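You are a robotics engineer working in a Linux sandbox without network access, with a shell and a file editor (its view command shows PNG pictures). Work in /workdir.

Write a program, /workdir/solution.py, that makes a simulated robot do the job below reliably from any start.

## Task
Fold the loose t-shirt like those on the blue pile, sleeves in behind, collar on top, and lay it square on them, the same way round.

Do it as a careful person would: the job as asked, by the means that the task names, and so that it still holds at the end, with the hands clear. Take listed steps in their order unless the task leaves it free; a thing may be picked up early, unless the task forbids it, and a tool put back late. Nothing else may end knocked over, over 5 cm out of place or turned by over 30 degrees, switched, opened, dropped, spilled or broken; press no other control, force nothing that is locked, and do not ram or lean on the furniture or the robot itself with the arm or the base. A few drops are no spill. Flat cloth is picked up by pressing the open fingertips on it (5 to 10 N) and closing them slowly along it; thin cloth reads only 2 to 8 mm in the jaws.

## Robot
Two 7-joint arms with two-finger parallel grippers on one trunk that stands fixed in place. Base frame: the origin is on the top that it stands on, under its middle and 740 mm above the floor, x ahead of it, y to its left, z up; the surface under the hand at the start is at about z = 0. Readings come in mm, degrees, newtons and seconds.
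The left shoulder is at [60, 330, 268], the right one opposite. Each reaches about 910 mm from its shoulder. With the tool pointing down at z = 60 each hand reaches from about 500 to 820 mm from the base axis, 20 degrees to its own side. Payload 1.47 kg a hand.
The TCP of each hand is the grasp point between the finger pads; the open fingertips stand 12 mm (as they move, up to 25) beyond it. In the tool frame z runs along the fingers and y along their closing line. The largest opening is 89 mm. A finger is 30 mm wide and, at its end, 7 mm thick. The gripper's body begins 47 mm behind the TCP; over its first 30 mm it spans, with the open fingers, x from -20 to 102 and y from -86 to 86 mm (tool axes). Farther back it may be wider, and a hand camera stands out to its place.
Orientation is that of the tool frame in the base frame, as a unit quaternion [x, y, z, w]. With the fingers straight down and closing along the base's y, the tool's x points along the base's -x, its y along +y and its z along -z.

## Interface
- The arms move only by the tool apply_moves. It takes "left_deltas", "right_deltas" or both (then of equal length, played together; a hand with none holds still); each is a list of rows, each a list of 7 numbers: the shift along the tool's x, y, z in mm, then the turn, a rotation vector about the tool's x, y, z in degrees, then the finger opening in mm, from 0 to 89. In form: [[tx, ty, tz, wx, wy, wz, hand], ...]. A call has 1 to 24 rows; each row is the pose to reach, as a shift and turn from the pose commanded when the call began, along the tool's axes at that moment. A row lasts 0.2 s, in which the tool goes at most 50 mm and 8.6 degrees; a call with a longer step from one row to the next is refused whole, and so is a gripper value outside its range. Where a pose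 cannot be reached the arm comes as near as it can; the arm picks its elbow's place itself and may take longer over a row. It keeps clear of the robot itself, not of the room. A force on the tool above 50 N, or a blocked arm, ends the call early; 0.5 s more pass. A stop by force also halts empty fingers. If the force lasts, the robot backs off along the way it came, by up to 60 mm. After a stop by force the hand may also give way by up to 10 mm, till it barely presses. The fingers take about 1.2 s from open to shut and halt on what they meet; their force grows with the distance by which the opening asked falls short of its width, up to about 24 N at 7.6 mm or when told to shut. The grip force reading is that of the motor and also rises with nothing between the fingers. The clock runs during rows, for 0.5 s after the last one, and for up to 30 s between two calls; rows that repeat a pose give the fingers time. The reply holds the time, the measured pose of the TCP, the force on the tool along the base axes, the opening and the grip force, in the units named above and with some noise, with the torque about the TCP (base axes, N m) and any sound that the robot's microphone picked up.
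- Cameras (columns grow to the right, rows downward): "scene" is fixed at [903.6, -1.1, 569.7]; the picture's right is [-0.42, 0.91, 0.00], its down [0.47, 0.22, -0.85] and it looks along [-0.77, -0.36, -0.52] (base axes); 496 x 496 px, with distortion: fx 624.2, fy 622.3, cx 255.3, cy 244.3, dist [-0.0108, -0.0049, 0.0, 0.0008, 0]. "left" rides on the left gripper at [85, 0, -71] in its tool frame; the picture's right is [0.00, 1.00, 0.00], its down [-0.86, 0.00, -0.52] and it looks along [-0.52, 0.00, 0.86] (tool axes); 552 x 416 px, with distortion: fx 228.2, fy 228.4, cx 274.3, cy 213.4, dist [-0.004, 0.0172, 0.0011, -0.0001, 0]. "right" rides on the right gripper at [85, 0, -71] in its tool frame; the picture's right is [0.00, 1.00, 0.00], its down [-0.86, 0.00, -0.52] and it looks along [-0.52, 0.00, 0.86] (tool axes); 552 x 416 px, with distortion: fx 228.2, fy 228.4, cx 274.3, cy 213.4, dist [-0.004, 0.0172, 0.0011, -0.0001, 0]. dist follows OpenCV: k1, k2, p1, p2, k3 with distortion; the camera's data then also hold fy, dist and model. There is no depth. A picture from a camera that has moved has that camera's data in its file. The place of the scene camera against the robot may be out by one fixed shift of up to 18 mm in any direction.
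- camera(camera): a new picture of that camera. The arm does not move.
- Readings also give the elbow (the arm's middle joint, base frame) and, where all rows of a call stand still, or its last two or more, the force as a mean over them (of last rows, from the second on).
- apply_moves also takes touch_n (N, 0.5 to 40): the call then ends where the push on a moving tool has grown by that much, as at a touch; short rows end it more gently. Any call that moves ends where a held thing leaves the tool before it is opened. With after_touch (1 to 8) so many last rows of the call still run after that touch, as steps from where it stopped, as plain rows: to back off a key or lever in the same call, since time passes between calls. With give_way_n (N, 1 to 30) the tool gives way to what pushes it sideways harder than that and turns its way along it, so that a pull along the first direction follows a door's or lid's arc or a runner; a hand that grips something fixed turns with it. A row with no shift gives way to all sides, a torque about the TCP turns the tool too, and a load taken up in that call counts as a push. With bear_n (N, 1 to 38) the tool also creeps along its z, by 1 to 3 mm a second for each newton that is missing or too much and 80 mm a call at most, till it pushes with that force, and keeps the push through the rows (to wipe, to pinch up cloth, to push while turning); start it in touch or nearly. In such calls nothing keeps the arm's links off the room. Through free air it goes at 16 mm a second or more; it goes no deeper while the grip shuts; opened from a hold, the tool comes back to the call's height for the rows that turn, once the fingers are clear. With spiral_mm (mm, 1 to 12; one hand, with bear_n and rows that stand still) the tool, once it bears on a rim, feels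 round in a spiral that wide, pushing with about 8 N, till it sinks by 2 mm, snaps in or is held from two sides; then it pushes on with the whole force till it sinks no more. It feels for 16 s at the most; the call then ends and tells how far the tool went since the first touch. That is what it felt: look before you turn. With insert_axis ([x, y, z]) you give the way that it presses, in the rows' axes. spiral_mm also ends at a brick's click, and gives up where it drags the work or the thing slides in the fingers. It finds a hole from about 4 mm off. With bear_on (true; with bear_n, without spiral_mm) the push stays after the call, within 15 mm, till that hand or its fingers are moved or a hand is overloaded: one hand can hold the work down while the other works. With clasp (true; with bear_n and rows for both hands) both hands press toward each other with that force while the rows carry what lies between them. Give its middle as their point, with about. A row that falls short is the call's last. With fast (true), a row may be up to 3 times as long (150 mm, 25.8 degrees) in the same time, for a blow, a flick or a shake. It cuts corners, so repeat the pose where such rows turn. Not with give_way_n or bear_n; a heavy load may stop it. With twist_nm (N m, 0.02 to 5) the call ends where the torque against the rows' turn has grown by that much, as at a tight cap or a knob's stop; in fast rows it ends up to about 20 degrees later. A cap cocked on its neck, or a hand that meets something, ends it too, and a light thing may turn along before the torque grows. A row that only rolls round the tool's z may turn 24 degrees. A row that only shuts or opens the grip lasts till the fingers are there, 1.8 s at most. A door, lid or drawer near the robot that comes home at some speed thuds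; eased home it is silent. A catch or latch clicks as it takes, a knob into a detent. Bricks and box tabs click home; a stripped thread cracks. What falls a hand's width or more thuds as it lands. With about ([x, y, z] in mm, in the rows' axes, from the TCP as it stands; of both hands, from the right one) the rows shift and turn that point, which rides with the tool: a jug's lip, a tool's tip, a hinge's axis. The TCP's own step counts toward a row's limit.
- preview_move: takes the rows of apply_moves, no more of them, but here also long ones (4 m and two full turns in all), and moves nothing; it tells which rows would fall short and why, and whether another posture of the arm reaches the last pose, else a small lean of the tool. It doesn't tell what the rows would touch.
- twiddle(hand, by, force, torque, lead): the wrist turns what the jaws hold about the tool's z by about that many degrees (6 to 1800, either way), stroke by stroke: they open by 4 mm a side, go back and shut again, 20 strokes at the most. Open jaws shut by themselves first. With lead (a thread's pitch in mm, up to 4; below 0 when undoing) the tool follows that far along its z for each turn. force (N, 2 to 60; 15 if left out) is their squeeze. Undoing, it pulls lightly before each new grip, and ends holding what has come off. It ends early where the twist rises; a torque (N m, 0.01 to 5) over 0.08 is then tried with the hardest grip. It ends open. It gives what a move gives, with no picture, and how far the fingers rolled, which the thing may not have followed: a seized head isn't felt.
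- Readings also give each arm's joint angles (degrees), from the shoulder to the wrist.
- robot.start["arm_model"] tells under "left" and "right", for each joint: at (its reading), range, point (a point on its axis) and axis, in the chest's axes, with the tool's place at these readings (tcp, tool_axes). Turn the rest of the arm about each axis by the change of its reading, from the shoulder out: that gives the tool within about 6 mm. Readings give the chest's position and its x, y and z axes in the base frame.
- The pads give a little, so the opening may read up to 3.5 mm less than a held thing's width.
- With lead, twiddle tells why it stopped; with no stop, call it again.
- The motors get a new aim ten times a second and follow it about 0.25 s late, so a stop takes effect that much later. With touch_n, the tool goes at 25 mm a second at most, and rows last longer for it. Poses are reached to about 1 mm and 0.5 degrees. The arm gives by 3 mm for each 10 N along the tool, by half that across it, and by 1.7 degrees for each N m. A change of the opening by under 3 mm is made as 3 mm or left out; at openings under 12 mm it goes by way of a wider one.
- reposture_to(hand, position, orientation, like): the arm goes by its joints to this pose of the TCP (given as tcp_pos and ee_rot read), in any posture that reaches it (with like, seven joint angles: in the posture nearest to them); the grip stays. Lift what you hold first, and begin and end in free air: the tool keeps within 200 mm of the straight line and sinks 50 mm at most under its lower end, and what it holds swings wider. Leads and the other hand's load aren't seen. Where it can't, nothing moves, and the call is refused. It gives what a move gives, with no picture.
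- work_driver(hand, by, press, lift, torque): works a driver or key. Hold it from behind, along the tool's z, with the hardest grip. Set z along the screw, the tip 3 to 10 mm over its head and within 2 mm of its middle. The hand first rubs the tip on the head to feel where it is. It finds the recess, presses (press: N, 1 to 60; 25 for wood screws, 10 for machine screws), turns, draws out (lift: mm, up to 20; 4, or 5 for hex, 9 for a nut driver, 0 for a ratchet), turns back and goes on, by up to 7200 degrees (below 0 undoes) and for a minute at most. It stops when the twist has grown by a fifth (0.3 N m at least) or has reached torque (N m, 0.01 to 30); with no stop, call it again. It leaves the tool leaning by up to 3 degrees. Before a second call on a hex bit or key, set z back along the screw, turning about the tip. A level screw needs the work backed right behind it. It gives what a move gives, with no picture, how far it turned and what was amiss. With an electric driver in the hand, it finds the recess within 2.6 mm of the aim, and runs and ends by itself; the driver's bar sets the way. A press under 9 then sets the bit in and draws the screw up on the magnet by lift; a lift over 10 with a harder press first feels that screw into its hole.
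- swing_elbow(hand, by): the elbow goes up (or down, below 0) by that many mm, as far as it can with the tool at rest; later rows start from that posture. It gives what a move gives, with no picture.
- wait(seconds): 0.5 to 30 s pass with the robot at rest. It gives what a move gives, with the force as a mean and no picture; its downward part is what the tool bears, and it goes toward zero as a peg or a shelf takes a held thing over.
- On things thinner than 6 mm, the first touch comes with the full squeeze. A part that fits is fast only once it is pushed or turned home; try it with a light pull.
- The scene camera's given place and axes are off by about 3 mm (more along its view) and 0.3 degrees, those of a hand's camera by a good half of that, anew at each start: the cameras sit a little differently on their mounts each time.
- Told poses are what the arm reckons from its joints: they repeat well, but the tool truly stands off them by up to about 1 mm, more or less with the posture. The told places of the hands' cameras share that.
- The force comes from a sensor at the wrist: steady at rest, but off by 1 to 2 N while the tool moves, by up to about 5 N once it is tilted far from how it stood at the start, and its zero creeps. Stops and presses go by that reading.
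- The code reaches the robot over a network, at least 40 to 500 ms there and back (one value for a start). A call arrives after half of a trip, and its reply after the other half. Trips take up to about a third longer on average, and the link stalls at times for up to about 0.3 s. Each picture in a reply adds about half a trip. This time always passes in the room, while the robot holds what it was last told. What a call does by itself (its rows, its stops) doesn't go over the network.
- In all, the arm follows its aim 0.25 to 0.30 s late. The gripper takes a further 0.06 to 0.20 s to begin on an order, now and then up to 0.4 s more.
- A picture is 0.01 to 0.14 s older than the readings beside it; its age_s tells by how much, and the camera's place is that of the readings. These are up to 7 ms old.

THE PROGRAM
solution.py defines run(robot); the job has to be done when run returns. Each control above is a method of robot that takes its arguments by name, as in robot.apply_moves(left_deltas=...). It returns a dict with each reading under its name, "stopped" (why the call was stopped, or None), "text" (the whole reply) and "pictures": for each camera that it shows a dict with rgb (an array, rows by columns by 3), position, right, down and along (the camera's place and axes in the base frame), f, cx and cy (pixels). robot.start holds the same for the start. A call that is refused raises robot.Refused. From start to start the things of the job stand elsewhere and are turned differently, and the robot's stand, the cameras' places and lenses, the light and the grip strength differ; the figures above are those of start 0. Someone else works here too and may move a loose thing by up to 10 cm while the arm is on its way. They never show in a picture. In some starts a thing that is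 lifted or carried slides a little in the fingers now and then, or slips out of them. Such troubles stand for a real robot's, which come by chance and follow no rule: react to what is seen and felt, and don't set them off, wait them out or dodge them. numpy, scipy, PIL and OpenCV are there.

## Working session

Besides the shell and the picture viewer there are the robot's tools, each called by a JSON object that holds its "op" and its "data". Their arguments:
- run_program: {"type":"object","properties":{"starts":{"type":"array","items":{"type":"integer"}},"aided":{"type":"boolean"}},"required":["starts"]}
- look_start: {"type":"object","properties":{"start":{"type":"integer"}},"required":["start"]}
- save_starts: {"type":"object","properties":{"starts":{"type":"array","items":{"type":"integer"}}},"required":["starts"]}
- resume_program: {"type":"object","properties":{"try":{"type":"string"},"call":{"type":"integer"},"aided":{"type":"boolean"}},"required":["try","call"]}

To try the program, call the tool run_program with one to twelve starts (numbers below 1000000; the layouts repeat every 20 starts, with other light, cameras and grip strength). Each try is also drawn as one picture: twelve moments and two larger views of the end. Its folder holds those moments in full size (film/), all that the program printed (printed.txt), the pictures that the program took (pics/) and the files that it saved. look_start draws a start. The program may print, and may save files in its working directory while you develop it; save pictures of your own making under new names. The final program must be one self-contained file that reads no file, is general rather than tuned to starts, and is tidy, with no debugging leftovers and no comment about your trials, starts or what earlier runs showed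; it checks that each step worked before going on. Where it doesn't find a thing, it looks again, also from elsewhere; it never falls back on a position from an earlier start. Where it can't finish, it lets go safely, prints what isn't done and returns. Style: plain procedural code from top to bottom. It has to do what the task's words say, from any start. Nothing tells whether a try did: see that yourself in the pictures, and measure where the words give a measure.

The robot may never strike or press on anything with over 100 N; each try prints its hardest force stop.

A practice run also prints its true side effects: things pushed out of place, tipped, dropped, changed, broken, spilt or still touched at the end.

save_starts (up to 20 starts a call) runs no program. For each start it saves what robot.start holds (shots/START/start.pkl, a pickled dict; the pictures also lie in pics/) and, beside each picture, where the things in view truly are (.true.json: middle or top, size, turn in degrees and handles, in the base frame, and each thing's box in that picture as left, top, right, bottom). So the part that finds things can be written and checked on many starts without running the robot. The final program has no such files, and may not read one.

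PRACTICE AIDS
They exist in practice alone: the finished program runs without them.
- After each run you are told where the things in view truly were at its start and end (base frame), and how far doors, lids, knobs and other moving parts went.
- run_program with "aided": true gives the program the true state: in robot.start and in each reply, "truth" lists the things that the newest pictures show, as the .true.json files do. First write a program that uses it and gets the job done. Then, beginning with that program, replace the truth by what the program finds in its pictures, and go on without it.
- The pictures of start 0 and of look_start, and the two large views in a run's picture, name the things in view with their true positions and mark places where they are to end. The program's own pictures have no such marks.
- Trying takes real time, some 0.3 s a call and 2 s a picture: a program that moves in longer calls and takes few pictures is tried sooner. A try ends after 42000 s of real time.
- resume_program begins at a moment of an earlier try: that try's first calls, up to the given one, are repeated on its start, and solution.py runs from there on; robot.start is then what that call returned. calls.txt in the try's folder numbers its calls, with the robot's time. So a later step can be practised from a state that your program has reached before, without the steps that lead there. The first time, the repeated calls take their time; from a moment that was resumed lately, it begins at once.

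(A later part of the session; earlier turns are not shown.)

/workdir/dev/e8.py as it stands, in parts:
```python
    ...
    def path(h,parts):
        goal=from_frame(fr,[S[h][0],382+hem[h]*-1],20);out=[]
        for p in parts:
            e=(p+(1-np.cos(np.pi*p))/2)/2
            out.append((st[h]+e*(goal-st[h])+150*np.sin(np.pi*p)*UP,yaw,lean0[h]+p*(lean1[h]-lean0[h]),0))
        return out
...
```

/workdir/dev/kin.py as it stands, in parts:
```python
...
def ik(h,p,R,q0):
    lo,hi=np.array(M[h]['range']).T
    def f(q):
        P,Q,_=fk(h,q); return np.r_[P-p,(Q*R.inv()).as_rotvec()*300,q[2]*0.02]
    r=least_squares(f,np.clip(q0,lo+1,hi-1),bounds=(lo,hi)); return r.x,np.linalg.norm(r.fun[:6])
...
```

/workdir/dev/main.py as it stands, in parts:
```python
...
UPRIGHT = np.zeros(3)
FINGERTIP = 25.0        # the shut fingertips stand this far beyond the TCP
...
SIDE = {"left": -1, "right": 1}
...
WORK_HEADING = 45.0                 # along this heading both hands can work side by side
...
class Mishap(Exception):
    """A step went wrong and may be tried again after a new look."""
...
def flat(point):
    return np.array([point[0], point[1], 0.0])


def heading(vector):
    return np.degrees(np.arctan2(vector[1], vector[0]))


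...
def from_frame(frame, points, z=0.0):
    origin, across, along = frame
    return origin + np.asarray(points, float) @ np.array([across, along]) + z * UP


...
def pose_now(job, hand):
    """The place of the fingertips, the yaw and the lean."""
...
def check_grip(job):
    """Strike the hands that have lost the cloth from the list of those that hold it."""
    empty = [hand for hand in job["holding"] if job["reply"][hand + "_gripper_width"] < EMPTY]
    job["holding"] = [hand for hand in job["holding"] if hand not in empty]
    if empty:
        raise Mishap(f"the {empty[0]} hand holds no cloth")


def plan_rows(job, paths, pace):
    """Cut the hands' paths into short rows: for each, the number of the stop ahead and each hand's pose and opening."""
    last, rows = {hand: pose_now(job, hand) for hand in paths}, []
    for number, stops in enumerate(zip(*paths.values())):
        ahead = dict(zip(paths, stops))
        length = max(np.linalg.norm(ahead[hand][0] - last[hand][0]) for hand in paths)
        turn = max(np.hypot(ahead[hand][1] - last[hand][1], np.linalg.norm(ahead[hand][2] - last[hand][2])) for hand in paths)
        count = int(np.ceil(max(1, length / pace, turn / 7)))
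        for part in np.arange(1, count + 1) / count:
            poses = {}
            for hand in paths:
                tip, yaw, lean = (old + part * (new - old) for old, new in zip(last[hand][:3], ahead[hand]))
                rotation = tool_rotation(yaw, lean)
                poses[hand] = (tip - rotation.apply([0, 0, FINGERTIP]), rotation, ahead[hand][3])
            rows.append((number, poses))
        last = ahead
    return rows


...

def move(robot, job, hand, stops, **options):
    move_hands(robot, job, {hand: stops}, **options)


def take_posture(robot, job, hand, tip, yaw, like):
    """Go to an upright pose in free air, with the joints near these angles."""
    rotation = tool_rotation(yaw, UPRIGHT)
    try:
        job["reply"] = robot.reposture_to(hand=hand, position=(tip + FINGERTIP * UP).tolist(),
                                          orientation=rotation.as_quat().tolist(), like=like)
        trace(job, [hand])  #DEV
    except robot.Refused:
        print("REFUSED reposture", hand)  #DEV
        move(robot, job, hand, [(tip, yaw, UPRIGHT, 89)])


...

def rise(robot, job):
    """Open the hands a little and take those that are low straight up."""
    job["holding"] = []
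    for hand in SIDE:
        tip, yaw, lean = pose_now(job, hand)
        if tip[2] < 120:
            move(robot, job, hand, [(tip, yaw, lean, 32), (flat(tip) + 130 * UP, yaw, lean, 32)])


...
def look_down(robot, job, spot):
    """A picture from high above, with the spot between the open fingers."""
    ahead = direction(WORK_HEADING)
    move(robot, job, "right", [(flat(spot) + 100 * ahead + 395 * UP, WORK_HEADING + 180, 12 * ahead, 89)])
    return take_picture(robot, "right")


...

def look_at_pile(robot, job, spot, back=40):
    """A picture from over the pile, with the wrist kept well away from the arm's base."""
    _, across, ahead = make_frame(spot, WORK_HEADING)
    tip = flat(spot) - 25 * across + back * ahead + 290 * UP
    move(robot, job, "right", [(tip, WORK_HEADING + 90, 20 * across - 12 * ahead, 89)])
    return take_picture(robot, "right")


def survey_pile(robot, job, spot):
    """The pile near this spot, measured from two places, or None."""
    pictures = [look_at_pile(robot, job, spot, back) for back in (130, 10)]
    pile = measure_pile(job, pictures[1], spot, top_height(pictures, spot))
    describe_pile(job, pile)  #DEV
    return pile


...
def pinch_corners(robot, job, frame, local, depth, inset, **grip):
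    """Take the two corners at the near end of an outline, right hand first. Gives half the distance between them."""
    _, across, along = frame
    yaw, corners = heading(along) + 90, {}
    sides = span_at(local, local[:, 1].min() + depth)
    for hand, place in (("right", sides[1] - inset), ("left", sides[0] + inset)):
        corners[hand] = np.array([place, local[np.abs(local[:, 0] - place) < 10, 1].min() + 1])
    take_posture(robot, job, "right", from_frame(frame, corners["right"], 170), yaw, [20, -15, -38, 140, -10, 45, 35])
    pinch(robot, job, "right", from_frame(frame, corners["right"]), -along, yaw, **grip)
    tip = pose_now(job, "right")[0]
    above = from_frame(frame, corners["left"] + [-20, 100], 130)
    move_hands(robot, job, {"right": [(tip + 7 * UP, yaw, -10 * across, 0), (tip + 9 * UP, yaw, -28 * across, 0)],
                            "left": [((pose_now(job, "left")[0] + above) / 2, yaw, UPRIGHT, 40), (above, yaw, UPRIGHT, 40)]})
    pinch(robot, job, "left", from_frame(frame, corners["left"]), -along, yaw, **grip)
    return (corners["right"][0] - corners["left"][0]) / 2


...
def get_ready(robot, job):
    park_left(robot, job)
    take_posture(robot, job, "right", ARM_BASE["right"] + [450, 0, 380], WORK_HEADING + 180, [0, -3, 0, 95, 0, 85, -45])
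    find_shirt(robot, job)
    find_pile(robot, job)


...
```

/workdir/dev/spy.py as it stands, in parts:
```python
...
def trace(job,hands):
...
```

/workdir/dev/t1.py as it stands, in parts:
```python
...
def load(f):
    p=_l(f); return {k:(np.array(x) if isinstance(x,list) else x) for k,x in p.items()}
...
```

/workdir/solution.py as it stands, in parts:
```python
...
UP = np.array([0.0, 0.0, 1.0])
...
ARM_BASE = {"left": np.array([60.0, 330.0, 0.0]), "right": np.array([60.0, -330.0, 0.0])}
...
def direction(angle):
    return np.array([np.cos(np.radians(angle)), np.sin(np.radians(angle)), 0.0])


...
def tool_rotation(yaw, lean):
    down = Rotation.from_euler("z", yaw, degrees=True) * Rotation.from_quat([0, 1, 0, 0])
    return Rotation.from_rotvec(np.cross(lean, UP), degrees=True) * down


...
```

```bash
cd /workdir; cut -c1-170 runs/019_start25/printed.txt | head -50; echo; cut -c1-175 runs/019_start42/printed.txt
```

```text
  1 take_posture  t=2.7 l (63,488,320.1) Fz=0.6 w=88.8 gf=0.2 q=[10, -29, -3, 124, -2, 84, -38] eb=224  
  2 take_posture  t=7.2 r (593,128,379.5) Fz=-0.1 w=88.8 gf=0.1 q=[-12, -3, 12, 92, 1, 92, -46] eb=-164  
  3 look_down     t=8.2 r (620,150,395.8) Fz=0.1 w=88.8 gf=0.1 q=[-14, -4, 9, 92, 10, 84, -51] eb=-169  
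  5 look_down     t=9.9 r (487,273,394.7) Fz=-0.2 w=88.8 gf=0.0 q=[-4, -2, 21, 91, 6, 80, -28] eb=-152  
  7 look_down     t=11.7 r (593,133,394.5) Fz=-0.1 w=88.8 gf=0.1 q=[-12, -10, 6, 99, 11, 84, -51] eb=-187  
## o=(590,-194) hd=42.0 fit=0.0 v=-1..445 top=8.0 15:-164/163 65:-164/163 115:-164/163 165:-164/163 215:-164/163 265:-215/216 315:-246/248 365:-218/218 415:-119/119
  9 look_at_pile  t=15.3 r (173,141,290.1) Fz=0.1 w=88.8 gf=0.0 q=[-25, -50, 67, 110, 23, 102, 78] eb=-218  
 11 look_at_pile  t=16.8 r (162,237,290.2) Fz=0.0 w=88.8 gf=0.1 q=[-49, -47, 85, 89, 25, 103, 79] eb=-124  
 13 look_at_pile  t=18.1 r (162,118,289.5) Fz=0.1 w=88.8 gf=0.0 q=[-19, -52, 64, 113, 23, 103, 79] eb=-245  
## packet (187.4,107.1) hd=51.9 176x219 fill=0.93 top=33.0 edge=45.4,334.2 true pile (186.7,107.5) hd=51.0
SAVED get_ready call 14 t 18.1
 15 pinch         t=22.2 r (813,78,48.6) Fz=-0.3 w=32.4 gf=0.1 q=[-42, 39, 30, 93, -23, 54, -15] eb=-155  
  edge offset 3.5 bare 0
 17 pinch         t=23.2 r (815,80,9.3) Fz=0.4 w=32.4 gf=0.0 q=[-41, 43, 28, 93, -25, 50, -14] eb=-150  
 18 pinch         t=24.6 r (816,80,3.2) Fz=1.3 w=32.4 gf=0.1 q=[-41, 44, 28, 93, -25, 49, -14] eb=-150 stopped in row 4 (right hand): the force on the tool changed by as 
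 19 pinch         t=27.0 r (805,87,2.7) Fz=7.6 w=4.0 gf=28.1 q=[-40, 43, 28, 96, -26, 48, -12] eb=-147  
 20 fold_edge     t=29.9 r (602,109,10.2) Fz=0.6 w=3.6 gf=27.9 q=[-30, 13, 27, 145, -117, 20, 45] eb=-140  
 21 let_go        t=33.5 r (563,97,70.5) Fz=-0.1 w=29.6 gf=0.0 q=[-54, 1, 55, 140, -2, 39, -62] eb=-155  
 22 look_down     t=36.4 r (595,130,393.7) Fz=0.1 w=88.4 gf=0.0 q=[-56, -15, 42, 99, 20, 86, -60] eb=-149  
## o=(594,-192) hd=42.1 fit=1.0 v=-3..443 top=30.0 15:-164/115 65:-164/116 115:-165/88 165:-164/86 215:-165/86 265:-215/85 315:-246/87 365:-216/90 415:-119/88
 25 pinch         t=40.5 r (693,-140,51.7) Fz=-0.1 w=32.4 gf=0.1 q=[-62, 6, 24, 139, -4, 36, -113] eb=-193  
  edge offset 0.0 bare 0
 27 pinch         t=41.6 r (694,-138,8.8) Fz=0.7 w=32.4 gf=0.0 q=[-64, 14, 26, 139, -11, 30, -108] eb=-208  
 28 pinch         t=42.7 r (694,-139,5.9) Fz=2.1 w=32.4 gf=0.1 q=[-64, 14, 25, 139, -12, 29, -108] eb=-209 stopped in row 3 (right hand): the force on the tool changed by
 29 pinch         t=49.5 r (685,-146,5.4) Fz=6.8 w=6.0 gf=6.5 q=[-65, 12, 25, 142, -12, 27, -109] eb=-207  
 30 fold_edge     t=52.1 r (685,-148,7.0) Fz=1.0 w=5.6 gf=5.0 q=[-110, 32, 68, 138, -51, 40, -81] eb=-323 stopped in row 1 (right hand): the arm was blocked (forearm on s
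Looking again: a move was stopped in row 1 (right hand): the arm was blocked (forearm on something outside); the commanded pose is now the measured one
 31 rise          t=54.1 r (685,-148,130.2) Fz=0.0 w=31.6 gf=0.1 q=[-137, 30, 103, 134, -36, 58, -90] eb=-327  hardest press of base, trunk or arm so far: 80 N
 32 look_down     t=56.6 r (598,133,395.2) Fz=0.0 w=88.8 gf=0.1 q=[-129, 15, 133, 98, -3, 83, -41] eb=-228  hardest press of base, trunk or arm so far: 80 N
## o=(592,-197) hd=41.5 fit=0.8 v=-1..443 top=30.0 15:-163/107 65:-164/111 115:-165/86 165:-165/88 215:-166/89 265:-216/88 315:-246/90 365:-220/91 415:-115/91
 35 pinch         t=59.9 r (689,-144,47.7) Fz=0.1 w=31.6 gf=0.1 q=[-116, 25, 76, 137, -36, 43, -98] eb=-301  hardest press of base, trunk or arm so far: 80 N
  edge offset -2.5 bare 0
 37 pinch         t=61.8 r (688,-148,10.2) Fz=0.3 w=31.6 gf=0.1 q=[-106, 28, 65, 138, -44, 38, -93] eb=-305  hardest press of base, trunk or arm so far: 80 N
 38 pinch         t=63.0 r (689,-147,5.6) Fz=2.5 w=31.6 gf=0.3 q=[-105, 28, 64, 138, -44, 38, -92] eb=-306 stopped in row 3 (right hand): the force on the tool changed by
 39 pinch         t=69.7 r (680,-155,4.9) Fz=6.9 w=5.6 gf=5.1 q=[-108, 27, 65, 140, -44, 36, -94] eb=-305  hardest press of base, trunk or arm so far: 80 N
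 40 fold_edge     t=72.1 r (641,-171,11.4) Fz=0.3 w=5.2 gf=3.2 q=[-156, -12, 102, 161, -68, -14, -24] eb=-143  hardest press of base, trunk or arm so far: 80 N
 41 let_go        t=76.2 r (601,-168,70.7) Fz=0.2 w=30.0 gf=0.0 q=[-161, 29, 117, 155, -37, 45, -55] eb=-320  hardest press of base, trunk or arm so far: 80 N
 42 look_down     t=78.0 r (602,-150,91.6) Fz=0.1 w=88.4 gf=0.0 q=[-162, 31, 123, 154, -34, 49, -53] eb=-323 stopped in row 3 (right hand): the arm was blocked (forearm o
Stopped: a move was stopped in row 3 (right hand): the arm was blocked (forearm on something outside); the commanded pose is now the measured one. Not done: folding the s
 43 rise          t=81.0 r (601,-153,101.1) Fz=0.0 w=31.6 gf=0.1 q=[-165, 31, 126, 153, -33, 51, -54] eb=-320 stopped in row 2 (right hand): the arm was blocked (forearm 
Traceback (most recent call last):
  File "solution.py", line 793, in run
    step(robot, job)
    ~~~~^^^^^^^^^^^^
  File "solution.py", line 604, in make_strip
    fold_side(robot, job, 1)
    ~~~~~~~~~^^^^^^^^^^^^^^^
  File "solution.py", line 597, in fold_side
    look_at_shirt(robot, job, lambda across, along: side * across < 60)
    ~~~~~~~~~~~~~^^^^^^^^^^^^^^^^^^^^^^^^^^^^^^^^^^^^^^^^^^^^^^^^^^^^^^

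  1 take_posture  t=2.7 l (63,488,320.1) Fz=-0.3 w=88.7 gf=0.1 q=[11, -29, -5, 124, -2, 84, -37] eb=227  
  2 take_posture  t=7.3 r (594,127,379.9) Fz=-0.2 w=88.7 gf=0.2 q=[-9, -4, 9, 92, 0, 92, -46] eb=-165  
  3 look_down     t=8.4 r (620,149,394.4) Fz=0.0 w=88.7 gf=0.0 q=[-11, -4, 5, 93, 10, 84, -51] eb=-170  
  5 look_down     t=10.2 r (485,274,396.1) Fz=-0.1 w=88.7 gf=0.1 q=[0, -2, 18, 90, 6, 81, -28] eb=-150  
  7 look_down     t=12.0 r (603,195,394.5) Fz=0.1 w=88.7 gf=0.1 q=[-8, -1, 8, 89, 9, 83, -45] eb=-156  
## o=(639,-140) hd=50.5 fit=0.0 v=-1..443 top=8.0 15:-164/161 65:-163/162 115:-163/162 165:-163/162 215:-163/163 265:-214/216 315:-246/248 365:-217/215 415:-117/114
  9 look_at_pile  t=15.9 r (174,142,287.6) Fz=0.0 w=88.7 gf=0.1 q=[-16, -35, 68, 111, 12, 97, 90] eb=-224  
 11 look_at_pile  t=17.1 r (169,219,290.3) Fz=0.0 w=88.7 gf=0.0 q=[-42, -30, 92, 95, 11, 97, 91] eb=-146  
 13 look_at_pile  t=18.5 r (167,99,290.0) Fz=-0.3 w=88.7 gf=0.1 q=[-4, -40, 59, 117, 14, 98, 90] eb=-267  
## packet (194.4,88.8) hd=67.6 175x219 fill=0.93 top=31.0 edge=45.0,335.2 true pile (193.7,87.7) hd=67.0
SAVED get_ready call 14 t 18.5
 15 pinch         t=23.6 r (818,162,50.6) Fz=0.0 w=31.6 gf=0.0 q=[-25, 46, 19, 78, -16, 59, -21] eb=-90  
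  edge offset 3.5 bare 0
 17 pinch         t=25.6 r (821,162,7.9) Fz=0.3 w=31.6 gf=0.1 q=[-25, 50, 18, 78, -17, 54, -22] eb=-88  
 18 pinch         t=26.9 r (822,163,2.6) Fz=1.3 w=31.6 gf=0.2 q=[-25, 50, 18, 78, -16, 54, -22] eb=-86 stopped in row 3 (right hand): the force on the tool changed by as muc 
 19 pinch         t=33.7 r (812,168,2.2) Fz=7.1 w=4.8 gf=4.7 q=[-24, 49, 18, 80, -17, 53, -20] eb=-84  
 20 fold_edge     t=36.9 r (605,159,9.6) Fz=-0.2 w=4.4 gf=3.9 q=[-6, 17, 6, 136, -122, 13, 46] eb=-103  
 21 let_go        t=40.5 r (569,141,70.1) Fz=-0.2 w=29.6 gf=0.0 q=[-33, 8, 36, 133, -7, 41, -64] eb=-143  
 22 look_down     t=42.7 r (631,183,395.0) Fz=-0.4 w=88.7 gf=0.2 q=[-34, 2, 31, 86, 8, 84, -48] eb=-154  
## o=(642,-139) hd=50.4 fit=0.7 v=-3..442 top=30.0 15:-163/113 65:-163/109 115:-164/88 165:-164/88 215:-163/86 265:-214/85 315:-246/86 365:-214/90 415:-114/83
 25 pinch         t=46.3 r (729,-75,48.5) Fz=0.0 w=32.0 gf=0.1 q=[-49, 14, 18, 128, -7, 38, -112] eb=-183  
  edge offset 3.5 bare 0
 27 pinch         t=47.5 r (734,-74,8.9) Fz=0.1 w=32.3 gf=0.0 q=[-47, 20, 16, 128, -11, 33, -109] eb=-182  
 28 pinch         t=48.7 r (734,-74,5.7) Fz=1.7 w=32.0 gf=0.1 q=[-47, 21, 16, 128, -11, 33, -109] eb=-182 stopped in row 3 (right hand): the force on the tool changed by as mu
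 29 pinch         t=55.5 r (726,-83,4.9) Fz=6.9 w=5.1 gf=5.9 q=[-48, 19, 16, 131, -10, 31, -110] eb=-185  
 30 fold_edge     t=57.9 r (687,-105,10.0) Fz=0.3 w=4.4 gf=3.8 q=[-15, 10, -27, 154, -51, -7, -40] eb=-163  
 31 let_go        t=61.2 r (647,-109,69.9) Fz=-0.4 w=29.9 gf=0.1 q=[-53, -4, 21, 146, 3, 38, -85] eb=-177  
 32 look_down     t=63.8 r (634,186,393.9) Fz=-0.4 w=88.7 gf=0.2 q=[-40, 3, 38, 85, 6, 84, -47] eb=-153  
## o=(633,-151) hd=47.6 fit=1.7 v=0..439 top=28.0 15:-158/77 65:-160/72 115:-162/78 165:-164/82 215:-165/84 265:-216/85 315:-245/87 365:-217/94 415:-108/80
 35 pinch         t=67.2 r (412,129,49.5) Fz=-0.1 w=32.0 gf=0.1 q=[-31, -11, 55, 153, 17, 35, -69] eb=-155  
  edge offset 5.5 bare 0
 37 pinch         t=68.4 r (410,125,9.3) Fz=0.0 w=32.3 gf=0.0 q=[-37, 1, 59, 155, -3, 25, -54] eb=-142  
 38 pinch         t=69.8 r (410,125,2.2) Fz=2.4 w=32.0 gf=0.0 q=[-37, 4, 57, 155, -9, 23, -49] eb=-140 stopped in row 4 (right hand): the force on the tool changed by as muc 
 39 pinch         t=76.6 r (422,133,2.1) Fz=7.2 w=4.4 gf=6.9 q=[-37, 7, 55, 153, -12, 24, -48] eb=-139  
 40 fold_edge     t=79.7 r (621,154,18.2) Fz=0.2 w=4.1 gf=6.0 q=[-43, 43, 36, 101, 5, 64, -39] eb=-153  
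 41 let_go        t=83.3 r (659,141,79.0) Fz=0.1 w=29.9 gf=0.1 q=[-31, 18, 28, 118, -12, 46, -22] eb=-134  
 42 look_down     t=85.7 r (628,173,394.6) Fz=0.0 w=88.7 gf=0.0 q=[-34, 0, 30, 88, 9, 84, -49] eb=-156  
## o=(632,-152) hd=47.4 fit=0.7 v=0..438 top=29.0 15:-112/74 65:-142/72 115:-103/78 165:-97/82 215:-93/85 265:-94/85 315:-97/87 365:-97/94 415:-94/79
 45 pinch         t=89.0 r (508,-91,48.4) Fz=0.3 w=32.3 gf=0.1 q=[-44, -29, 27, 170, 21, 38, -53] eb=-169  
  edge offset -1.0 bare 0
 47 pinch         t=90.2 r (510,-90,10.4) Fz=0.3 w=32.3 gf=0.0 q=[-45, -18, 30, 172, 20, 25, -51] eb=-164  
 48 pinch         t=91.5 r (510,-90,5.6) Fz=2.6 w=32.3 gf=0.0 q=[-46, -16, 30, 172, 20, 24, -51] eb=-164 stopped in row 3 (right hand): the force on the tool changed by as muc
 49 pinch         t=98.3 r (523,-97,4.7) Fz=6.4 w=5.4 gf=3.5 q=[-48, -14, 29, 170, 17, 22, -52] eb=-165  
 50 fold_edge     t=100.6 r (580,-125,11.4) Fz=2.4 w=3.7 gf=28.1 q=[-54, 11, 19, 140, -1, 53, -82] eb=-190  
 51 let_go        t=104.0 r (620,-122,71.5) Fz=-0.4 w=29.6 gf=0.0 q=[-52, -10, 18, 152, 5, 38, -85] eb=-174  
 52 look_down     t=106.6 r (629,174,395.4) Fz=-0.1 w=88.7 gf=0.1 q=[-38, 0, 34, 88, 9, 84, -49] eb=-156  
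## o=(646,-156) hd=50.2 fit=0.6 v=-2..439 top=29.0 15:-94/76 65:-96/72 115:-99/78 165:-100/82 215:-99/84 265:-98/85 315:-98/87 365:-97/93 415:-93/79
SAVED strip call 54 t 106.6
 55 press         t=112.0 r (699,-44,44.0) Fz=-0.5 w=37.1 gf=0.2 q=[-51, 12, 25, 132, -8, 37, 20] eb=-181 stopped in row 21 (right hand): the held thing left the tool; the com
 56 press         t=118.3 r (700,233,3.4) Fz=9.3 w=42.8 gf=1.7 q=[-20, 42, 24, 95, -22, 47, 54] eb=-74  
 57 press         t=123.7 r (525,214,38.2) Fz=-0.1 w=42.8 gf=0.1 q=[-21, 19, 34, 126, -16, 39, 64] eb=-107  
 58 press         t=129.2 r (547,-17,46.4) Fz=-0.5 w=42.8 gf=0.0 q=[-39, -12, 29, 158, 11, 33, 20] eb=-168  
 59 press         t=131.4 r (554,-85,47.5) Fz=-0.2 w=42.8 gf=0.0 q=[-42, -17, 20, 163, 10, 34, 8] eb=-175  
 60 look_down     t=134.6 r (639,169,394.8) Fz=-0.6 w=88.4 gf=0.2 q=[-23, 1, 19, 86, 9, 85, -50] eb=-154  
## o=(649,-152) hd=49.4 fit=1.5 v=-1..438 top=27.0 15:-98/75 65:-99/76 115:-100/81 165:-100/84 215:-99/86 265:-98/86 315:-99/90 365:-98/95 415:-93/79
SAVED make_strip call 62 t 134.6
site 487.90367901871775 -98.99494936611664 43.0
 63 slide_shirt   t=138.2 r (626,69,0.9) Fz=0.0 w=88.4 gf=0.2 q=[-25, 16, 16, 136, -9, 29, -51] eb=-134  
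 64 slide_shirt   t=139.6 r (626,69,-7.5) Fz=2.4 w=88.7 gf=0.2 q=[-25, 17, 16, 136, -10, 27, -51] eb=-131 stopped in row 4 (right hand): the force on the tool changed by as mu
 65 slide_shirt   t=142.6 r (487,123,-8.0) Fz=6.1 w=88.7 gf=1.1 q=[-10, 10, 20, 148, -9, 23, -26] eb=-121  
 66 slide_shirt   t=143.6 r (489,122,50.4) Fz=0.0 w=88.4 gf=0.1 q=[-12, -1, 23, 147, 1, 34, -33] eb=-151  
 67 look_down     t=146.0 r (491,226,395.0) Fz=-0.7 w=88.4 gf=0.1 q=[-7, -10, 19, 99, 10, 81, -34] eb=-179  
## o=(496,-95) hd=45.0 fit=1.8 v=-0..425 top=26.0 15:-95/77 65:-97/76 115:-100/79 165:-102/81 215:-102/84 265:-99/86 315:-98/92 365:-96/100 415:-88/71
SAVED slid call 69 t 146.0
 70 take_posture  t=148.8 r (549,-88,169.8) Fz=-0.1 w=88.4 gf=0.1 q=[-2, -36, -21, 153, -14, 63, 32] eb=-297  
 71 pinch         t=150.5 r (549,-70,51.1) Fz=-0.2 w=32.0 gf=0.1 q=[0, -18, -24, 162, -13, 35, 33] eb=-238  
  edge offset 0.5 bare 0
 73 pinch         t=151.7 r (550,-71,10.6) Fz=0.1 w=32.0 gf=0.1 q=[2, -8, -26, 164, -9, 24, 30] eb=-202  
 74 pinch         t=153.0 r (550,-71,5.8) Fz=2.0 w=32.0 gf=0.0 q=[3, -7, -26, 164, -8, 22, 29] eb=-197 stopped in row 4 (right hand): the force on the tool changed by as muc 
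 75 pinch         t=155.2 r (550,-58,4.9) Fz=6.5 w=5.4 gf=18.0 q=[4, -5, -25, 163, -6, 22, 30] eb=-191  
 76 pinch_corners t=159.8 r (549,-56,12.0) Fz=1.8 w=5.4 gf=16.8 q=[1, 14, -26, 137, 18, 59, 6] eb=-123  
 76 pinch_corners t=159.8 l (404,7,132.0) Fz=-0.6 w=40.5 gf=0.0 q=[51, 44, 28, 70, -20, 71, 34] eb=225  
 77 pinch         t=161.1 l (424,-78,49.7) Fz=-0.9 w=32.3 gf=0.1 q=[65, 65, 24, 45, -23, 74, 38] eb=158  
  edge offset 1.5 bare 0
 79 pinch         t=163.1 l (425,-79,10.5) Fz=-0.3 w=32.3 gf=0.0 q=[65, 68, 24, 46, -23, 69, 38] eb=157  
 80 pinch         t=164.7 l (425,-78,4.3) Fz=1.0 w=32.3 gf=0.2 q=[65, 68, 24, 47, -23, 69, 38] eb=158 stopped in row 4 (left hand): the force on the tool changed by as much 
 81 pinch         t=167.3 l (426,-66,3.8) Fz=6.8 w=4.8 gf=28.2 q=[63, 66, 24, 51, -23, 67, 38] eb=166  
 82 turn_hem_over t=172.9 l (432,295,15.0) Fz=0.9 w=4.4 gf=28.2 q=[2, 46, 39, 104, 2, 30, -17] eb=416  
 82 turn_hem_over t=172.9 r (559,285,19.3) Fz=0.4 w=5.1 gf=16.9 q=[23, 54, -11, 67, 4, 86, 58] eb=53  
 83 let_go        t=176.3 r (559,324,79.3) Fz=-0.5 w=30.3 gf=0.0 q=[20, 34, -7, 91, 12, 61, 52] eb=-8  
 83 let_go        t=176.3 l (431,335,73.9) Fz=-0.9 w=29.6 gf=0.0 q=[22, 29, 19, 106, -13, 32, 3] eb=334  
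 84 take_posture  t=178.2 l (64,488,319.3) Fz=-0.6 w=29.6 gf=0.0 q=[10, -29, -4, 125, -2, 84, -38] eb=225  
 85 look_down     t=181.7 r (495,229,395.5) Fz=-0.5 w=88.4 gf=0.2 q=[16, -9, -2, 98, 6, 80, -31] eb=-186  
## o=(499,-96) hd=45.6 fit=0.8 v=210..426 top=36.0 215:-76/83 265:-99/86 315:-97/90 365:-96/99 415:-88/71
SAVED fold_in_half call 87 t 181.7
## packet (492.2,223.9) hd=40.9 188x219 fill=0.94 top=None edge=45.0,335.2 true pile (193.7,87.7) hd=67.0
 88 press         t=187.7 r (574,212,45.7) Fz=-0.2 w=43.5 gf=0.1 q=[17, 19, -9, 121, 5, 40, 54] eb=-67  
 89 press         t=193.1 r (487,153,5.0) Fz=9.2 w=44.9 gf=1.5 q=[20, 10, -7, 143, 3, 26, 60] eb=-100  
 90 press         t=198.6 r (409,222,30.1) Fz=-0.2 w=43.9 gf=0.0 q=[27, 11, 0, 136, 0, 34, 76] eb=-89  
 91 press         t=204.2 r (529,242,40.4) Fz=0.3 w=43.5 gf=0.1 q=[18, 20, -4, 121, 2, 40, 62] eb=-61  
 92 press         t=205.0 r (529,242,53.6) Fz=0.0 w=43.5 gf=0.1 q=[18, 18, -4, 120, 2, 42, 63] eb=-67  
 93 look_down     t=208.4 r (497,229,395.2) Fz=-0.2 w=88.7 gf=0.0 q=[16, -8, -2, 98, 6, 80, -32] eb=-184  
## o=(506,-95) hd=46.0 fit=0.9 v=210..426 top=28.0 215:-94/82 265:-98/85 315:-97/90 365:-96/101 415:-89/73
SAVED press_packet call 95 t 208.4
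## packet (496.8,223.2) hd=40.8 189x222 fill=0.94 top=None edge=45.0,335.2 true pile (193.7,87.7) hd=67.0
 96 take_posture  t=211.4 r (555,116,169.6) Fz=-0.2 w=88.7 gf=0.0 q=[23, -9, -20, 132, -3, 57, 55] eb=-192  
 97 pinch         t=213.3 r (558,134,59.0) Fz=-0.1 w=40.1 gf=0.0 q=[24, 2, -21, 145, 19, 25, 34] eb=-144  
  edge offset 2.0 bare 0
 99 pinch         t=214.4 r (556,132,19.0) Fz=-0.2 w=40.1 gf=0.1 q=[22, 9, -18, 145, 31, 19, 25] eb=-110  
100 pinch         t=216.2 r (557,133,4.7) Fz=1.4 w=40.1 gf=0.5 q=[25, 12, -20, 144, 37, 18, 20] eb=-95 stopped in row 6 (right hand): the force on the tool changed by as muc 
101 pinch         t=218.6 r (559,151,7.2) Fz=6.5 w=8.5 gf=28.0 q=[26, 14, -19, 142, 37, 19, 22] eb=-86  
102 pinch_corners t=222.3 r (559,152,16.1) Fz=3.8 w=8.2 gf=26.6 q=[15, 30, -21, 112, 32, 65, 23] eb=-40  
102 pinch_corners t=222.3 l (414,220,131.0) Fz=-1.1 w=39.4 gf=0.1 q=[35, 32, 20, 88, -11, 63, 8] eb=293  
103 pinch         t=224.3 l (428,137,58.7) Fz=-0.6 w=39.4 gf=0.1 q=[52, 44, 14, 78, -24, 64, 25] eb=233  
  edge offset -5.5 bare 0
105 pinch         t=225.7 l (429,142,19.0) Fz=-0.5 w=39.4 gf=0.1 q=[52, 47, 13, 80, -26, 59, 27] eb=234  
106 pinch         t=227.2 l (430,141,4.9) Fz=0.7 w=39.4 gf=0.2 q=[52, 49, 13, 80, -26, 58, 27] eb=232 stopped in row 5 (left hand): the force on the tool changed by as much 
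107 pinch         t=229.6 l (432,158,6.6) Fz=5.8 w=7.5 gf=25.5 q=[50, 48, 13, 81, -26, 57, 25] eb=241  
108 lift_packet   t=233.0 r (562,185,271.0) Fz=-1.0 w=7.5 gf=26.1 q=[23, 13, -24, 90, 14, 93, 47] eb=-95  
108 lift_packet   t=233.0 l (434,197,266.4) Fz=-1.2 w=7.1 gf=23.6 q=[32, 27, 25, 75, -7, 74, 6] eb=292  
109 check_pile    t=236.7 r (165,328,271.3) Fz=-0.7 w=7.5 gf=25.2 q=[52, 20, -3, 80, 16, 91, 70] eb=-44  
109 check_pile    t=236.7 l (47,276,271.4) Fz=-1.0 w=7.1 gf=24.4 q=[24, -58, 10, 150, 14, 82, 7] eb=187  
## packet (188.6,93.8) hd=67.0 175x220 fill=0.93 top=31.0 edge=45.0,335.2 true pile (193.7,87.7) hd=67.0
111 lay_on_pile   t=240.0 r (297,12,262.9) Fz=-0.6 w=7.1 gf=25.2 q=[50, -1, -4, 118, -5, 120, 69] eb=-142  
111 lay_on_pile   t=240.0 l (179,-37,260.3) Fz=-2.5 w=6.8 gf=22.9 q=[49, -28, 30, 149, 92, 32, -14] eb=258  
112 lay_on_pile   t=245.0 r (225,182,52.8) Fz=9.2 w=7.5 gf=25.6 q=[49, 52, -2, 78, 7, 112, 68] eb=72  
112 lay_on_pile   t=245.0 l (107,132,51.4) Fz=-1.8 w=6.8 gf=23.0 q=[30, -4, 9, 166, 90, 54, -63] eb=276  
113 let_go        t=247.9 r (231,218,158.5) Fz=-0.3 w=29.6 gf=0.1 q=[44, 25, -2, 94, 13, 98, 62] eb=-21  
113 let_go        t=247.9 l (97,164,163.3) Fz=-1.7 w=29.9 gf=0.1 q=[25, -41, 21, 160, 47, 63, -5] eb=206  
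114 take_posture  t=250.5 l (64,487,319.5) Fz=-1.0 w=29.9 gf=0.1 q=[11, -28, -4, 125, -2, 84, -38] eb=226  
SAVED lay_on_pile call 114 t 250.5
115 look_at_pile  t=252.5 r (169,218,290.1) Fz=-0.6 w=88.7 gf=0.0 q=[64, 6, 5, 95, -14, 98, 114] eb=-115  
117 look_at_pile  t=254.0 r (169,99,290.1) Fz=-0.2 w=88.7 gf=0.1 q=[66, -15, 8, 117, -10, 98, 119] eb=-217  
## packet (201.4,87.1) hd=62.8 172x219 fill=0.92 top=67.0 edge=45.0,335.2 true pile (192.3,90.5) hd=67.0
Done: the shirt lies folded on the pile, at most 8 mm over its edges.
SAVED inspect_pile call 118 t 254.0
119 finale        t=257.4 r (353,165,72.7) Fz=-0.2 w=88.7 gf=0.0 q=[41, 22, -27, 118, 32, 82, 18] eb=-41  
## TRUE  top 80.0 c [(7, -4, 56)] corners [(100, -101, 31), (94, 81, 61), (-72, 92, 59), (-96, -106, 43)] own [(34, -91, 50), (-38, -81, 50), (42, -56, 57), (-35, -48, 64)] ne
121 finale        t=260.7 r (599,99,300.8) Fz=-0.2 w=88.7 gf=0.0 q=[40, -12, -38, 110, -8, 79, 26] eb=-213  
```

```bash
cd /workdir/dev; cat > k4.py <<'E'
import sys;sys.path.insert(0,'/workdir')
from kin import fk,ik,M
from solution import *
def q_for(h,stop,q0):
    R=tool_rotation(stop[1],stop[2]);return ik(h,stop[0]-R.apply([0,0,25]),R,q0)
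for r in (300,350,400,450,500,550):
    out=[]
    for lean in (0,5,10,15,20,25,35):
        d=direction(-20);q,e=q_for('right',(ARM_BASE['right']+r*d+12*UP,225,lean*d),[-20,10,0,140,0,25,-65])
        out.append(f"{lean}:{q[3]:.0f}/{q[5]:.0f}")
    print(r,' '.join(out))
E
python3 k4.py; cd ..; for r in runs/019*; do echo $r; grep -E "fold_edge|^## o" $r/printed.txt | cut -c1-150 | head -10; done
```

```text
300 0:163/24 5:168/17 10:172/9 15:177/0 20:180/-10 25:181/-25 35:181/-70
350 0:154/25 5:158/18 10:163/10 15:167/1 20:171/-9 25:174/-20 35:177/-45
400 0:144/28 5:148/20 10:153/12 15:157/3 20:161/-6 25:164/-16 35:169/-39
450 0:133/31 5:138/23 10:143/15 15:147/6 20:151/-3 25:155/-12 35:160/-33
500 0:122/35 5:127/27 10:132/19 15:137/10 20:141/1 25:145/-8 35:150/-27
550 0:109/40 5:115/32 10:121/24 15:126/15 20:130/6 25:134/-3 35:140/-22
runs/019_start21
## o=(590,-193) hd=34.5 fit=0.0 v=-1..443 top=8.0 15:-163/162 65:-163/162 115:-164/162 165:-163/163 215:-164/163 265:-214/216 315:-246/247 365:-215/21
 16 fold_edge     t=39.1 r (643,102,10.0) Fz=0.7 w=3.6 gf=27.8 q=[-20, 15, 14, 140, -110, 19, 42] eb=-125  
## o=(594,-191) hd=34.4 fit=0.6 v=-3..441 top=31.0 15:-162/114 65:-163/113 115:-164/88 165:-164/86 215:-164/85 265:-215/84 315:-246/87 365:-213/88 415
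 26 fold_edge     t=61.2 r (648,-172,10.5) Fz=0.8 w=4.3 gf=28.2 q=[-68, 4, 15, 154, -95, 2, 7] eb=-207  
## o=(580,-203) hd=31.1 fit=3.0 v=-5..436 top=28.0 15:-156/82 65:-159/71 115:-162/74 165:-165/78 215:-167/81 265:-216/83 315:-245/88 365:-218/93 415:-
 36 fold_edge     t=87.7 r (654,93,17.3) Fz=-0.5 w=4.3 gf=4.0 q=[-61, 41, 44, 111, 3, 56, -32] eb=-218  
## o=(580,-203) hd=31.2 fit=0.7 v=-4..435 top=29.0 15:-113/80 65:-109/70 115:-104/75 165:-99/78 215:-96/81 265:-94/84 315:-99/88 365:-102/93 415:-94/7
## o=(576,-199) hd=30.2 fit=1.5 v=-1..434 top=24.0 15:-116/82 65:-113/75 115:-106/81 165:-99/86 215:-97/87 265:-96/86 315:-99/90 365:-103/94 415:-92/7
## o=(488,-94) hd=42.4 fit=1.7 v=-1..423 top=24.0 15:-115/84 65:-112/77 115:-107/81 165:-101/83 215:-99/84 265:-97/85 315:-99/92 365:-98/99 415:-87/72
## o=(496,-93) hd=43.5 fit=1.4 v=214..422 top=42.0 215:33/80 265:-98/88 315:-99/91 365:-98/99 415:-92/91
runs/019_start25
## o=(590,-194) hd=42.0 fit=0.0 v=-1..445 top=8.0 15:-164/163 65:-164/163 115:-164/163 165:-164/163 215:-164/163 265:-215/216 315:-246/248 365:-218/21
 20 fold_edge     t=29.9 r (602,109,10.2) Fz=0.6 w=3.6 gf=27.9 q=[-30, 13, 27, 145, -117, 20, 45] eb=-140  
## o=(594,-192) hd=42.1 fit=1.0 v=-3..443 top=30.0 15:-164/115 65:-164/116 115:-165/88 165:-164/86 215:-165/86 265:-215/85 315:-246/87 365:-216/90 415
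 30 fold_edge     t=52.1 r (685,-148,7.0) Fz=1.0 w=5.6 gf=5.0 q=[-110, 32, 68, 138, -51, 40, -81] eb=-323 stopped in row 1 (right hand): the arm was b
## o=(592,-197) hd=41.5 fit=0.8 v=-1..443 top=30.0 15:-163/107 65:-164/111 115:-165/86 165:-165/88 215:-166/89 265:-216/88 315:-246/90 365:-220/91 415
 40 fold_edge     t=72.1 r (641,-171,11.4) Fz=0.3 w=5.2 gf=3.2 q=[-156, -12, 102, 161, -68, -14, -24] eb=-143  hardest press of base, trunk or arm so 
runs/019_start32
## o=(614,-208) hd=38.5 fit=0.0 v=-1..448 top=8.0 15:-165/164 65:-165/164 115:-165/164 165:-165/165 215:-165/165 265:-214/216 315:-245/248 365:-222/22
 16 fold_edge     t=29.5 r (645,92,9.5) Fz=0.3 w=3.6 gf=20.8 q=[-9, 15, 0, 139, -121, 14, 49] eb=-117  
## o=(617,-208) hd=38.5 fit=0.6 v=-8..447 top=22.0 15:-165/94 65:-165/93 115:-165/91 165:-165/90 215:-165/89 265:-215/87 315:-246/89 365:-221/90 415:-
 26 fold_edge     t=52.3 r (653,93,17.5) Fz=-0.1 w=4.7 gf=3.8 q=[-41, 35, 22, 106, 17, 63, -47] eb=-155  
## o=(617,-208) hd=38.4 fit=1.0 v=-8..445 top=28.0 15:-110/93 65:-146/93 115:-112/92 165:-94/91 215:-94/90 265:-93/89 315:-95/89 365:-96/89 415:-95/93
## o=(636,-203) hd=40.3 fit=2.5 v=-8..443 top=26.0 15:-96/89 65:-156/92 115:-120/93 165:-92/94 215:-91/95 265:-91/92 315:-95/91 365:-97/88 415:-98/91
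 43 fold_edge     t=84.6 r (588,-171,11.8) Fz=0.2 w=3.6 gf=3.6 q=[-46, 10, 2, 139, 3, 53, -85] eb=-189  
## o=(649,-211) hd=43.0 fit=2.4 v=-8..445 top=24.0 15:-94/95 65:-94/93 115:-96/92 165:-96/91 215:-97/91 265:-96/89 315:-96/90 365:-96/89 415:-95/93
## o=(655,-208) hd=43.2 fit=1.3 v=-3..444 top=24.0 15:-103/93 65:-98/93 115:-97/94 165:-96/94 215:-96/92 265:-95/90 315:-97/91 365:-97/89 415:-98/89
## o=(482,-102) hd=42.9 fit=0.5 v=-4..431 top=24.0 15:-103/94 65:-99/95 115:-98/94 165:-97/94 215:-96/91 265:-95/90 315:-97/91 365:-97/89 415:-97/90
runs/019_start36
## o=(696,-176) hd=62.5 fit=0.0 v=-2..448 top=8.0 15:-164/165 65:-164/165 115:-165/165 165:-165/165 215:-165/166 265:-216/215 315:-248/247 365:-222/22
 16 fold_edge     t=32.3 r (601,113,10.5) Fz=0.8 w=3.5 gf=22.8 q=[-41, 16, 33, 140, -148, 10, 51] eb=-154  
## o=(698,-174) hd=62.3 fit=0.8 v=-2..447 top=32.0 15:-164/114 65:-165/118 115:-165/90 165:-166/89 215:-166/88 265:-216/86 315:-249/88 365:-221/90 415
 26 fold_edge     t=56.5 r (735,-132,11.8) Fz=2.2 w=3.5 gf=22.8 q=[-96, 23, 45, 141, -75, 7, -44] eb=-283  
## o=(691,-187) hd=59.8 fit=0.6 v=-0..446 top=32.0 15:-164/80 65:-164/82 115:-165/90 165:-165/91 215:-166/91 265:-217/91 315:-247/92 365:-222/93 415:-
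 36 fold_edge     t=82.9 r (617,108,16.6) Fz=-0.1 w=5.1 gf=3.5 q=[-55, 49, 49, 101, -12, 72, -41] eb=-195  
## o=(691,-187) hd=60.0 fit=0.7 v=3..444 top=32.0 15:-109/79 65:-143/82 115:-107/90 165:-91/92 215:-90/93 265:-91/91 315:-92/92 365:-95/93 415:-94/88
 46 fold_edge     t=106.6 r (635,-170,11.7) Fz=0.6 w=5.1 gf=3.6 q=[-84, 24, 45, 128, -23, 60, -82] eb=-258  
## o=(702,-190) hd=62.1 fit=0.7 v=-10..445 top=32.0 15:-97/80 65:-96/82 115:-97/89 165:-97/91 215:-96/92 265:-95/90 315:-94/92 365:-95/93 415:-92/89
## o=(702,-187) hd=60.7 fit=1.2 v=-1..443 top=28.0 15:-100/80 65:-98/84 115:-98/90 165:-96/92 215:-95/92 265:-94/92 315:-95/94 365:-97/94 415:-97/88
runs/019_start39
## o=(589,-217) hd=36.5 fit=0.0 v=-1..443 top=8.0 15:-163/161 65:-163/162 115:-163/162 165:-163/162 215:-163/163 265:-213/216 315:-245/248 365:-214/21
 16 fold_edge     t=32.6 r (629,82,11.6) Fz=-0.6 w=4.0 gf=5.2 q=[-14, 12, 7, 143, -117, 16, 47] eb=-129  
## o=(592,-216) hd=36.3 fit=0.8 v=0..441 top=31.0 15:-162/100 65:-163/111 115:-164/77 165:-163/77 215:-163/78 265:-214/79 315:-245/84 365:-213/88 415:
 26 fold_edge     t=54.2 r (644,-194,11.7) Fz=0.4 w=4.4 gf=6.6 q=[-60, 4, 2, 154, -101, -2, 6] eb=-209  
## o=(580,-224) hd=33.8 fit=0.7 v=0..441 top=21.0 15:-161/83 65:-162/81 115:-163/85 165:-163/86 215:-164/86 265:-213/86 315:-244/88 365:-215/89 415:-1
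 36 fold_edge     t=77.6 r (638,73,16.9) Fz=0.0 w=3.6 gf=27.6 q=[-13, 62, -24, 72, -133, -82, 116] eb=-59  
## o=(580,-224) hd=33.9 fit=0.4 v=2..439 top=43.0 15:-114/83 65:-136/82 115:-101/85 165:-93/85 215:-92/86 265:-91/86 315:-92/88 365:-91/89 415:-84/89
## o=(632,-213) hd=36.5 fit=2.1 v=2..439 top=40.0 15:-89/76 65:-154/79 115:-115/85 165:-92/88 215:-90/89 265:-89/89 315:-92/89 365:-92/88 415:-87/87
 53 fold_edge     t=111.1 r (585,-177,11.1) Fz=0.0 w=3.6 gf=28.3 q=[-24, 41, -29, 108, -157, -60, 77] eb=-134  
## o=(639,-219) hd=38.2 fit=2.3 v=-5..441 top=42.0 15:-94/84 65:-97/83 115:-97/85 165:-95/86 215:-94/86 265:-93/86 315:-92/88 365:-92/90 415:-88/89
runs/019_start42
## o=(639,-140) hd=50.5 fit=0.0 v=-1..443 top=8.0 15:-164/161 65:-163/162 115:-163/162 165:-163/162 215:-163/163 265:-214/216 315:-246/248 365:-217/21
 20 fold_edge     t=36.9 r (605,159,9.6) Fz=-0.2 w=4.4 gf=3.9 q=[-6, 17, 6, 136, -122, 13, 46] eb=-103  
## o=(642,-139) hd=50.4 fit=0.7 v=-3..442 top=30.0 15:-163/113 65:-163/109 115:-164/88 165:-164/88 215:-163/86 265:-214/85 315:-246/86 365:-214/90 415
 30 fold_edge     t=57.9 r (687,-105,10.0) Fz=0.3 w=4.4 gf=3.8 q=[-15, 10, -27, 154, -51, -7, -40] eb=-163  
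## o=(633,-151) hd=47.6 fit=1.7 v=0..439 top=28.0 15:-158/77 65:-160/72 115:-162/78 165:-164/82 215:-165/84 265:-216/85 315:-245/87 365:-217/94 415:-1
 40 fold_edge     t=79.7 r (621,154,18.2) Fz=0.2 w=4.1 gf=6.0 q=[-43, 43, 36, 101, 5, 64, -39] eb=-153  
## o=(632,-152) hd=47.4 fit=0.7 v=0..438 top=29.0 15:-112/74 65:-142/72 115:-103/78 165:-97/82 215:-93/85 265:-94/85 315:-97/87 365:-97/94 415:-94/79
 50 fold_edge     t=100.6 r (580,-125,11.4) Fz=2.4 w=3.7 gf=28.1 q=[-54, 11, 19, 140, -1, 53, -82] eb=-190  
## o=(646,-156) hd=50.2 fit=0.6 v=-2..439 top=29.0 15:-94/76 65:-96/72 115:-99/78 165:-100/82 215:-99/84 265:-98/85 315:-98/87 365:-97/93 415:-93/79
## o=(649,-152) hd=49.4 fit=1.5 v=-1..438 top=27.0 15:-98/75 65:-99/76 115:-100/81 165:-100/84 215:-99/86 265:-98/86 315:-99/90 365:-98/95 415:-93/79
```

```bash
cd /workdir/dev; cp main.py main_019.py; python3 - <<'E'
s=open('main.py').read()
a=s.index('def plan_rows(');b=s.index('def move(robot')
s=s[:a]+'''def cut_into_rows(job, paths, pace):
    """The same paths, from where the hands are now, in steps short enough for one row each."""
    last, rows = {hand: pose_now(job, hand) for hand in paths}, {hand: [] for hand in paths}
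    for stops in zip(*paths.values()):
        ahead = dict(zip(paths, stops))
        length = max(np.linalg.norm(ahead[hand][0] - last[hand][0]) for hand in paths)
        turn = max(np.hypot(ahead[hand][1] - last[hand][1], np.linalg.norm(ahead[hand][2] - last[hand][2])) for hand in paths)
        count = int(np.ceil(max(1, length / pace, turn / 7) - 1e-6))
        for hand in paths:
            rows[hand] += [(*(old + part * (new - old) for old, new in zip(last[hand][:3], ahead[hand])), ahead[hand][3])
                           for part in np.arange(1, count + 1) / count]
        last = ahead
    return rows


def as_delta(job, hand, stop):
    tip, yaw, lean, opening = stop
    rotation, back = tool_rotation(yaw, lean), Rotation.from_quat(job["reply"][hand + "_ee_rot"]).inv()
    shift = tip - rotation.apply([0, 0, FINGERTIP]) - job["reply"][hand + "_tcp_pos"]
    return np.r_[back.apply(shift), (back * rotation).as_rotvec(degrees=True), opening].tolist()


def move_hands(robot, job, paths, pace=44.0, **options):
    """Lead each hand through its stops (fingertip, yaw, lean, opening), in step with the other."""
    for _ in range(20):
        paths = cut_into_rows(job, paths, pace)
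        deltas = {hand + "_deltas": [as_delta(job, hand, stop) for stop in stops[:24]] for hand, stops in paths.items()}
        job["reply"] = robot.apply_moves(**deltas, **options)
        trace(job, paths)  #DEV
        check_grip(job)
        stopped, done = job["reply"]["stopped"], 24
        lifted_off = re.search(r"row (\\d+).*left the tool", stopped or "")
        if lifted_off and not job["holding"]:    # fingers that lift off pressed cloth end the call, too
            done = int(lifted_off[1]) - 1
        elif stopped and "touch_n" in options:
            return
        elif stopped:
            raise Mishap("a move was " + stopped)
        paths = {hand: stops[done:] for hand, stops in paths.items()}
        if not any(paths.values()):
            return
    raise Mishap("the hand does not follow its path")


'''+s[b:]
a=s.index('def take_posture(');b=s.index('def rise(')
s=s[:a]+'''def take_posture(robot, job, hand, stop, twist):
    """Go through free air to this stop with the wrist unflipped and the upper arm twisted by about so many degrees."""
    tip, yaw, lean, opening = stop
    here = pose_now(job, hand)
    if here[0][2] < 150:
        move(robot, job, hand, [(flat(here[0]) + 0.25 * flat(tip - here[0]) + 170 * UP, here[1], here[2], opening)])
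    bearing, rotation = heading(tip - ARM_BASE[hand]), tool_rotation(yaw, lean)
    like = [SIDE[hand] * bearing - twist, -10, twist, 110, 0, 80, SIDE[hand] * (bearing - yaw + 180)]
    try:
        job["reply"] = robot.reposture_to(hand=hand, position=(tip - rotation.apply([0, 0, FINGERTIP])).tolist(),
                                          orientation=rotation.as_quat().tolist(), like=like)
        trace(job, [hand])  #DEV
    except robot.Refused:
        print("REFUSED reposture", hand)  #DEV
        pass
    if np.linalg.norm(pose_now(job, hand)[0] - tip) > 10 or abs(job["reply"][hand + "_gripper_width"] - opening) > 5:
        move(robot, job, hand, [stop])


def park_left(robot, job):
    take_posture(robot, job, "left", (ARM_BASE["left"] + [330, -30, 320], WORK_HEADING + 90, UPRIGHT, 89), 0)


'''+s[b:]
s=s.replace('''    move(robot, job, "right", [(flat(spot) + 100 * ahead + 395 * UP, WORK_HEADING + 180, 12 * ahead, 89)])
''','''    take_posture(robot, job, "right", (flat(spot) + 100 * ahead + 395 * UP, WORK_HEADING + 180, 12 * ahead, 89), 8)
''')
s=s.replace('def look_at_pile(robot, job, spot, back=40):','def look_at_pile(robot, job, spot, back=50):')
s=s.replace('''    move(robot, job, "right", [(tip, WORK_HEADING + 90, 20 * across - 12 * ahead, 89)])
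''','''    take_posture(robot, job, "right", (tip, WORK_HEADING + 90, 20 * across - 12 * ahead, 89), 0)
''')
s=s.replace('for back in (130, 10)]','for back in (160, 45)]')
s=s.replace('''    take_posture(robot, job, "right", from_frame(frame, corners["right"], 170), yaw, [20, -15, -38, 140, -10, 45, 35])
''','''    take_posture(robot, job, "right", (from_frame(frame, corners["right"] + [0, 100], 160), yaw, UPRIGHT, 89), -28)
''')
s=s.replace('''    take_posture(robot, job, "right", ARM_BASE["right"] + [450, 0, 380], WORK_HEADING + 180, [0, -3, 0, 95, 0, 85, -45])
''','')
open('main.py','w').write(s)
E
grep -n "left_joint\|q=\[" ../runs/019_start42/printed.txt | head -2; python3 - <<'E'
import pickle
M=pickle.load(open('/workdir/shots/0/start.pkl','rb'))['arm_model']
print(M['left'])
E
```

```text
1:  1 take_posture  t=2.7 l (63,488,320.1) Fz=-0.3 w=88.7 gf=0.1 q=[11, -29, -5, 124, -2, 84, -37] eb=227  
2:  2 take_posture  t=7.3 r (594,127,379.9) Fz=-0.2 w=88.7 gf=0.2 q=[-9, -4, 9, 92, 0, 92, -46] eb=-165  
{'at': [45.48, 4.03, 3.57, 98.84, -0.26, 77.12, -130.89], 'range': [[-175.0, 175.0], [-116.0, 118.0], [-175.0, 175.0], [-3.0, 181.0], [-175.0, 175.0], [-95.0, 178.0], [-175.0, 175.0]], 'point': [[60.0, 330.0, 0.0], [60.0, 330.0, 0.0], [74.4, 315.3, 292.3], [108.7, 275.8, 288.6], [338.9, 10.5, 287.9], [338.9, 10.5, 287.9], [388.7, -46.9, 191.0]], 'axis': [[0.0, 0.0, -1.0], [0.713, 0.7011, 0.0], [-0.0493, 0.0501, -0.9975], [0.7552, 0.6555, -0.0044], [-0.6383, 0.7369, 0.2226], [0.7559, 0.6547, 0.0001], [-0.0003, 0.0001, 1.0]], 'slides': [False, False, False, False, False, False, False], 'tcp': [388.7, -46.9, 41.2], 'tool_axes': [[-1.0, -0.0001, -0.0003], [-0.0001, 1.0, -0.0001], [0.0003, -0.0001, -1.0]]}
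```

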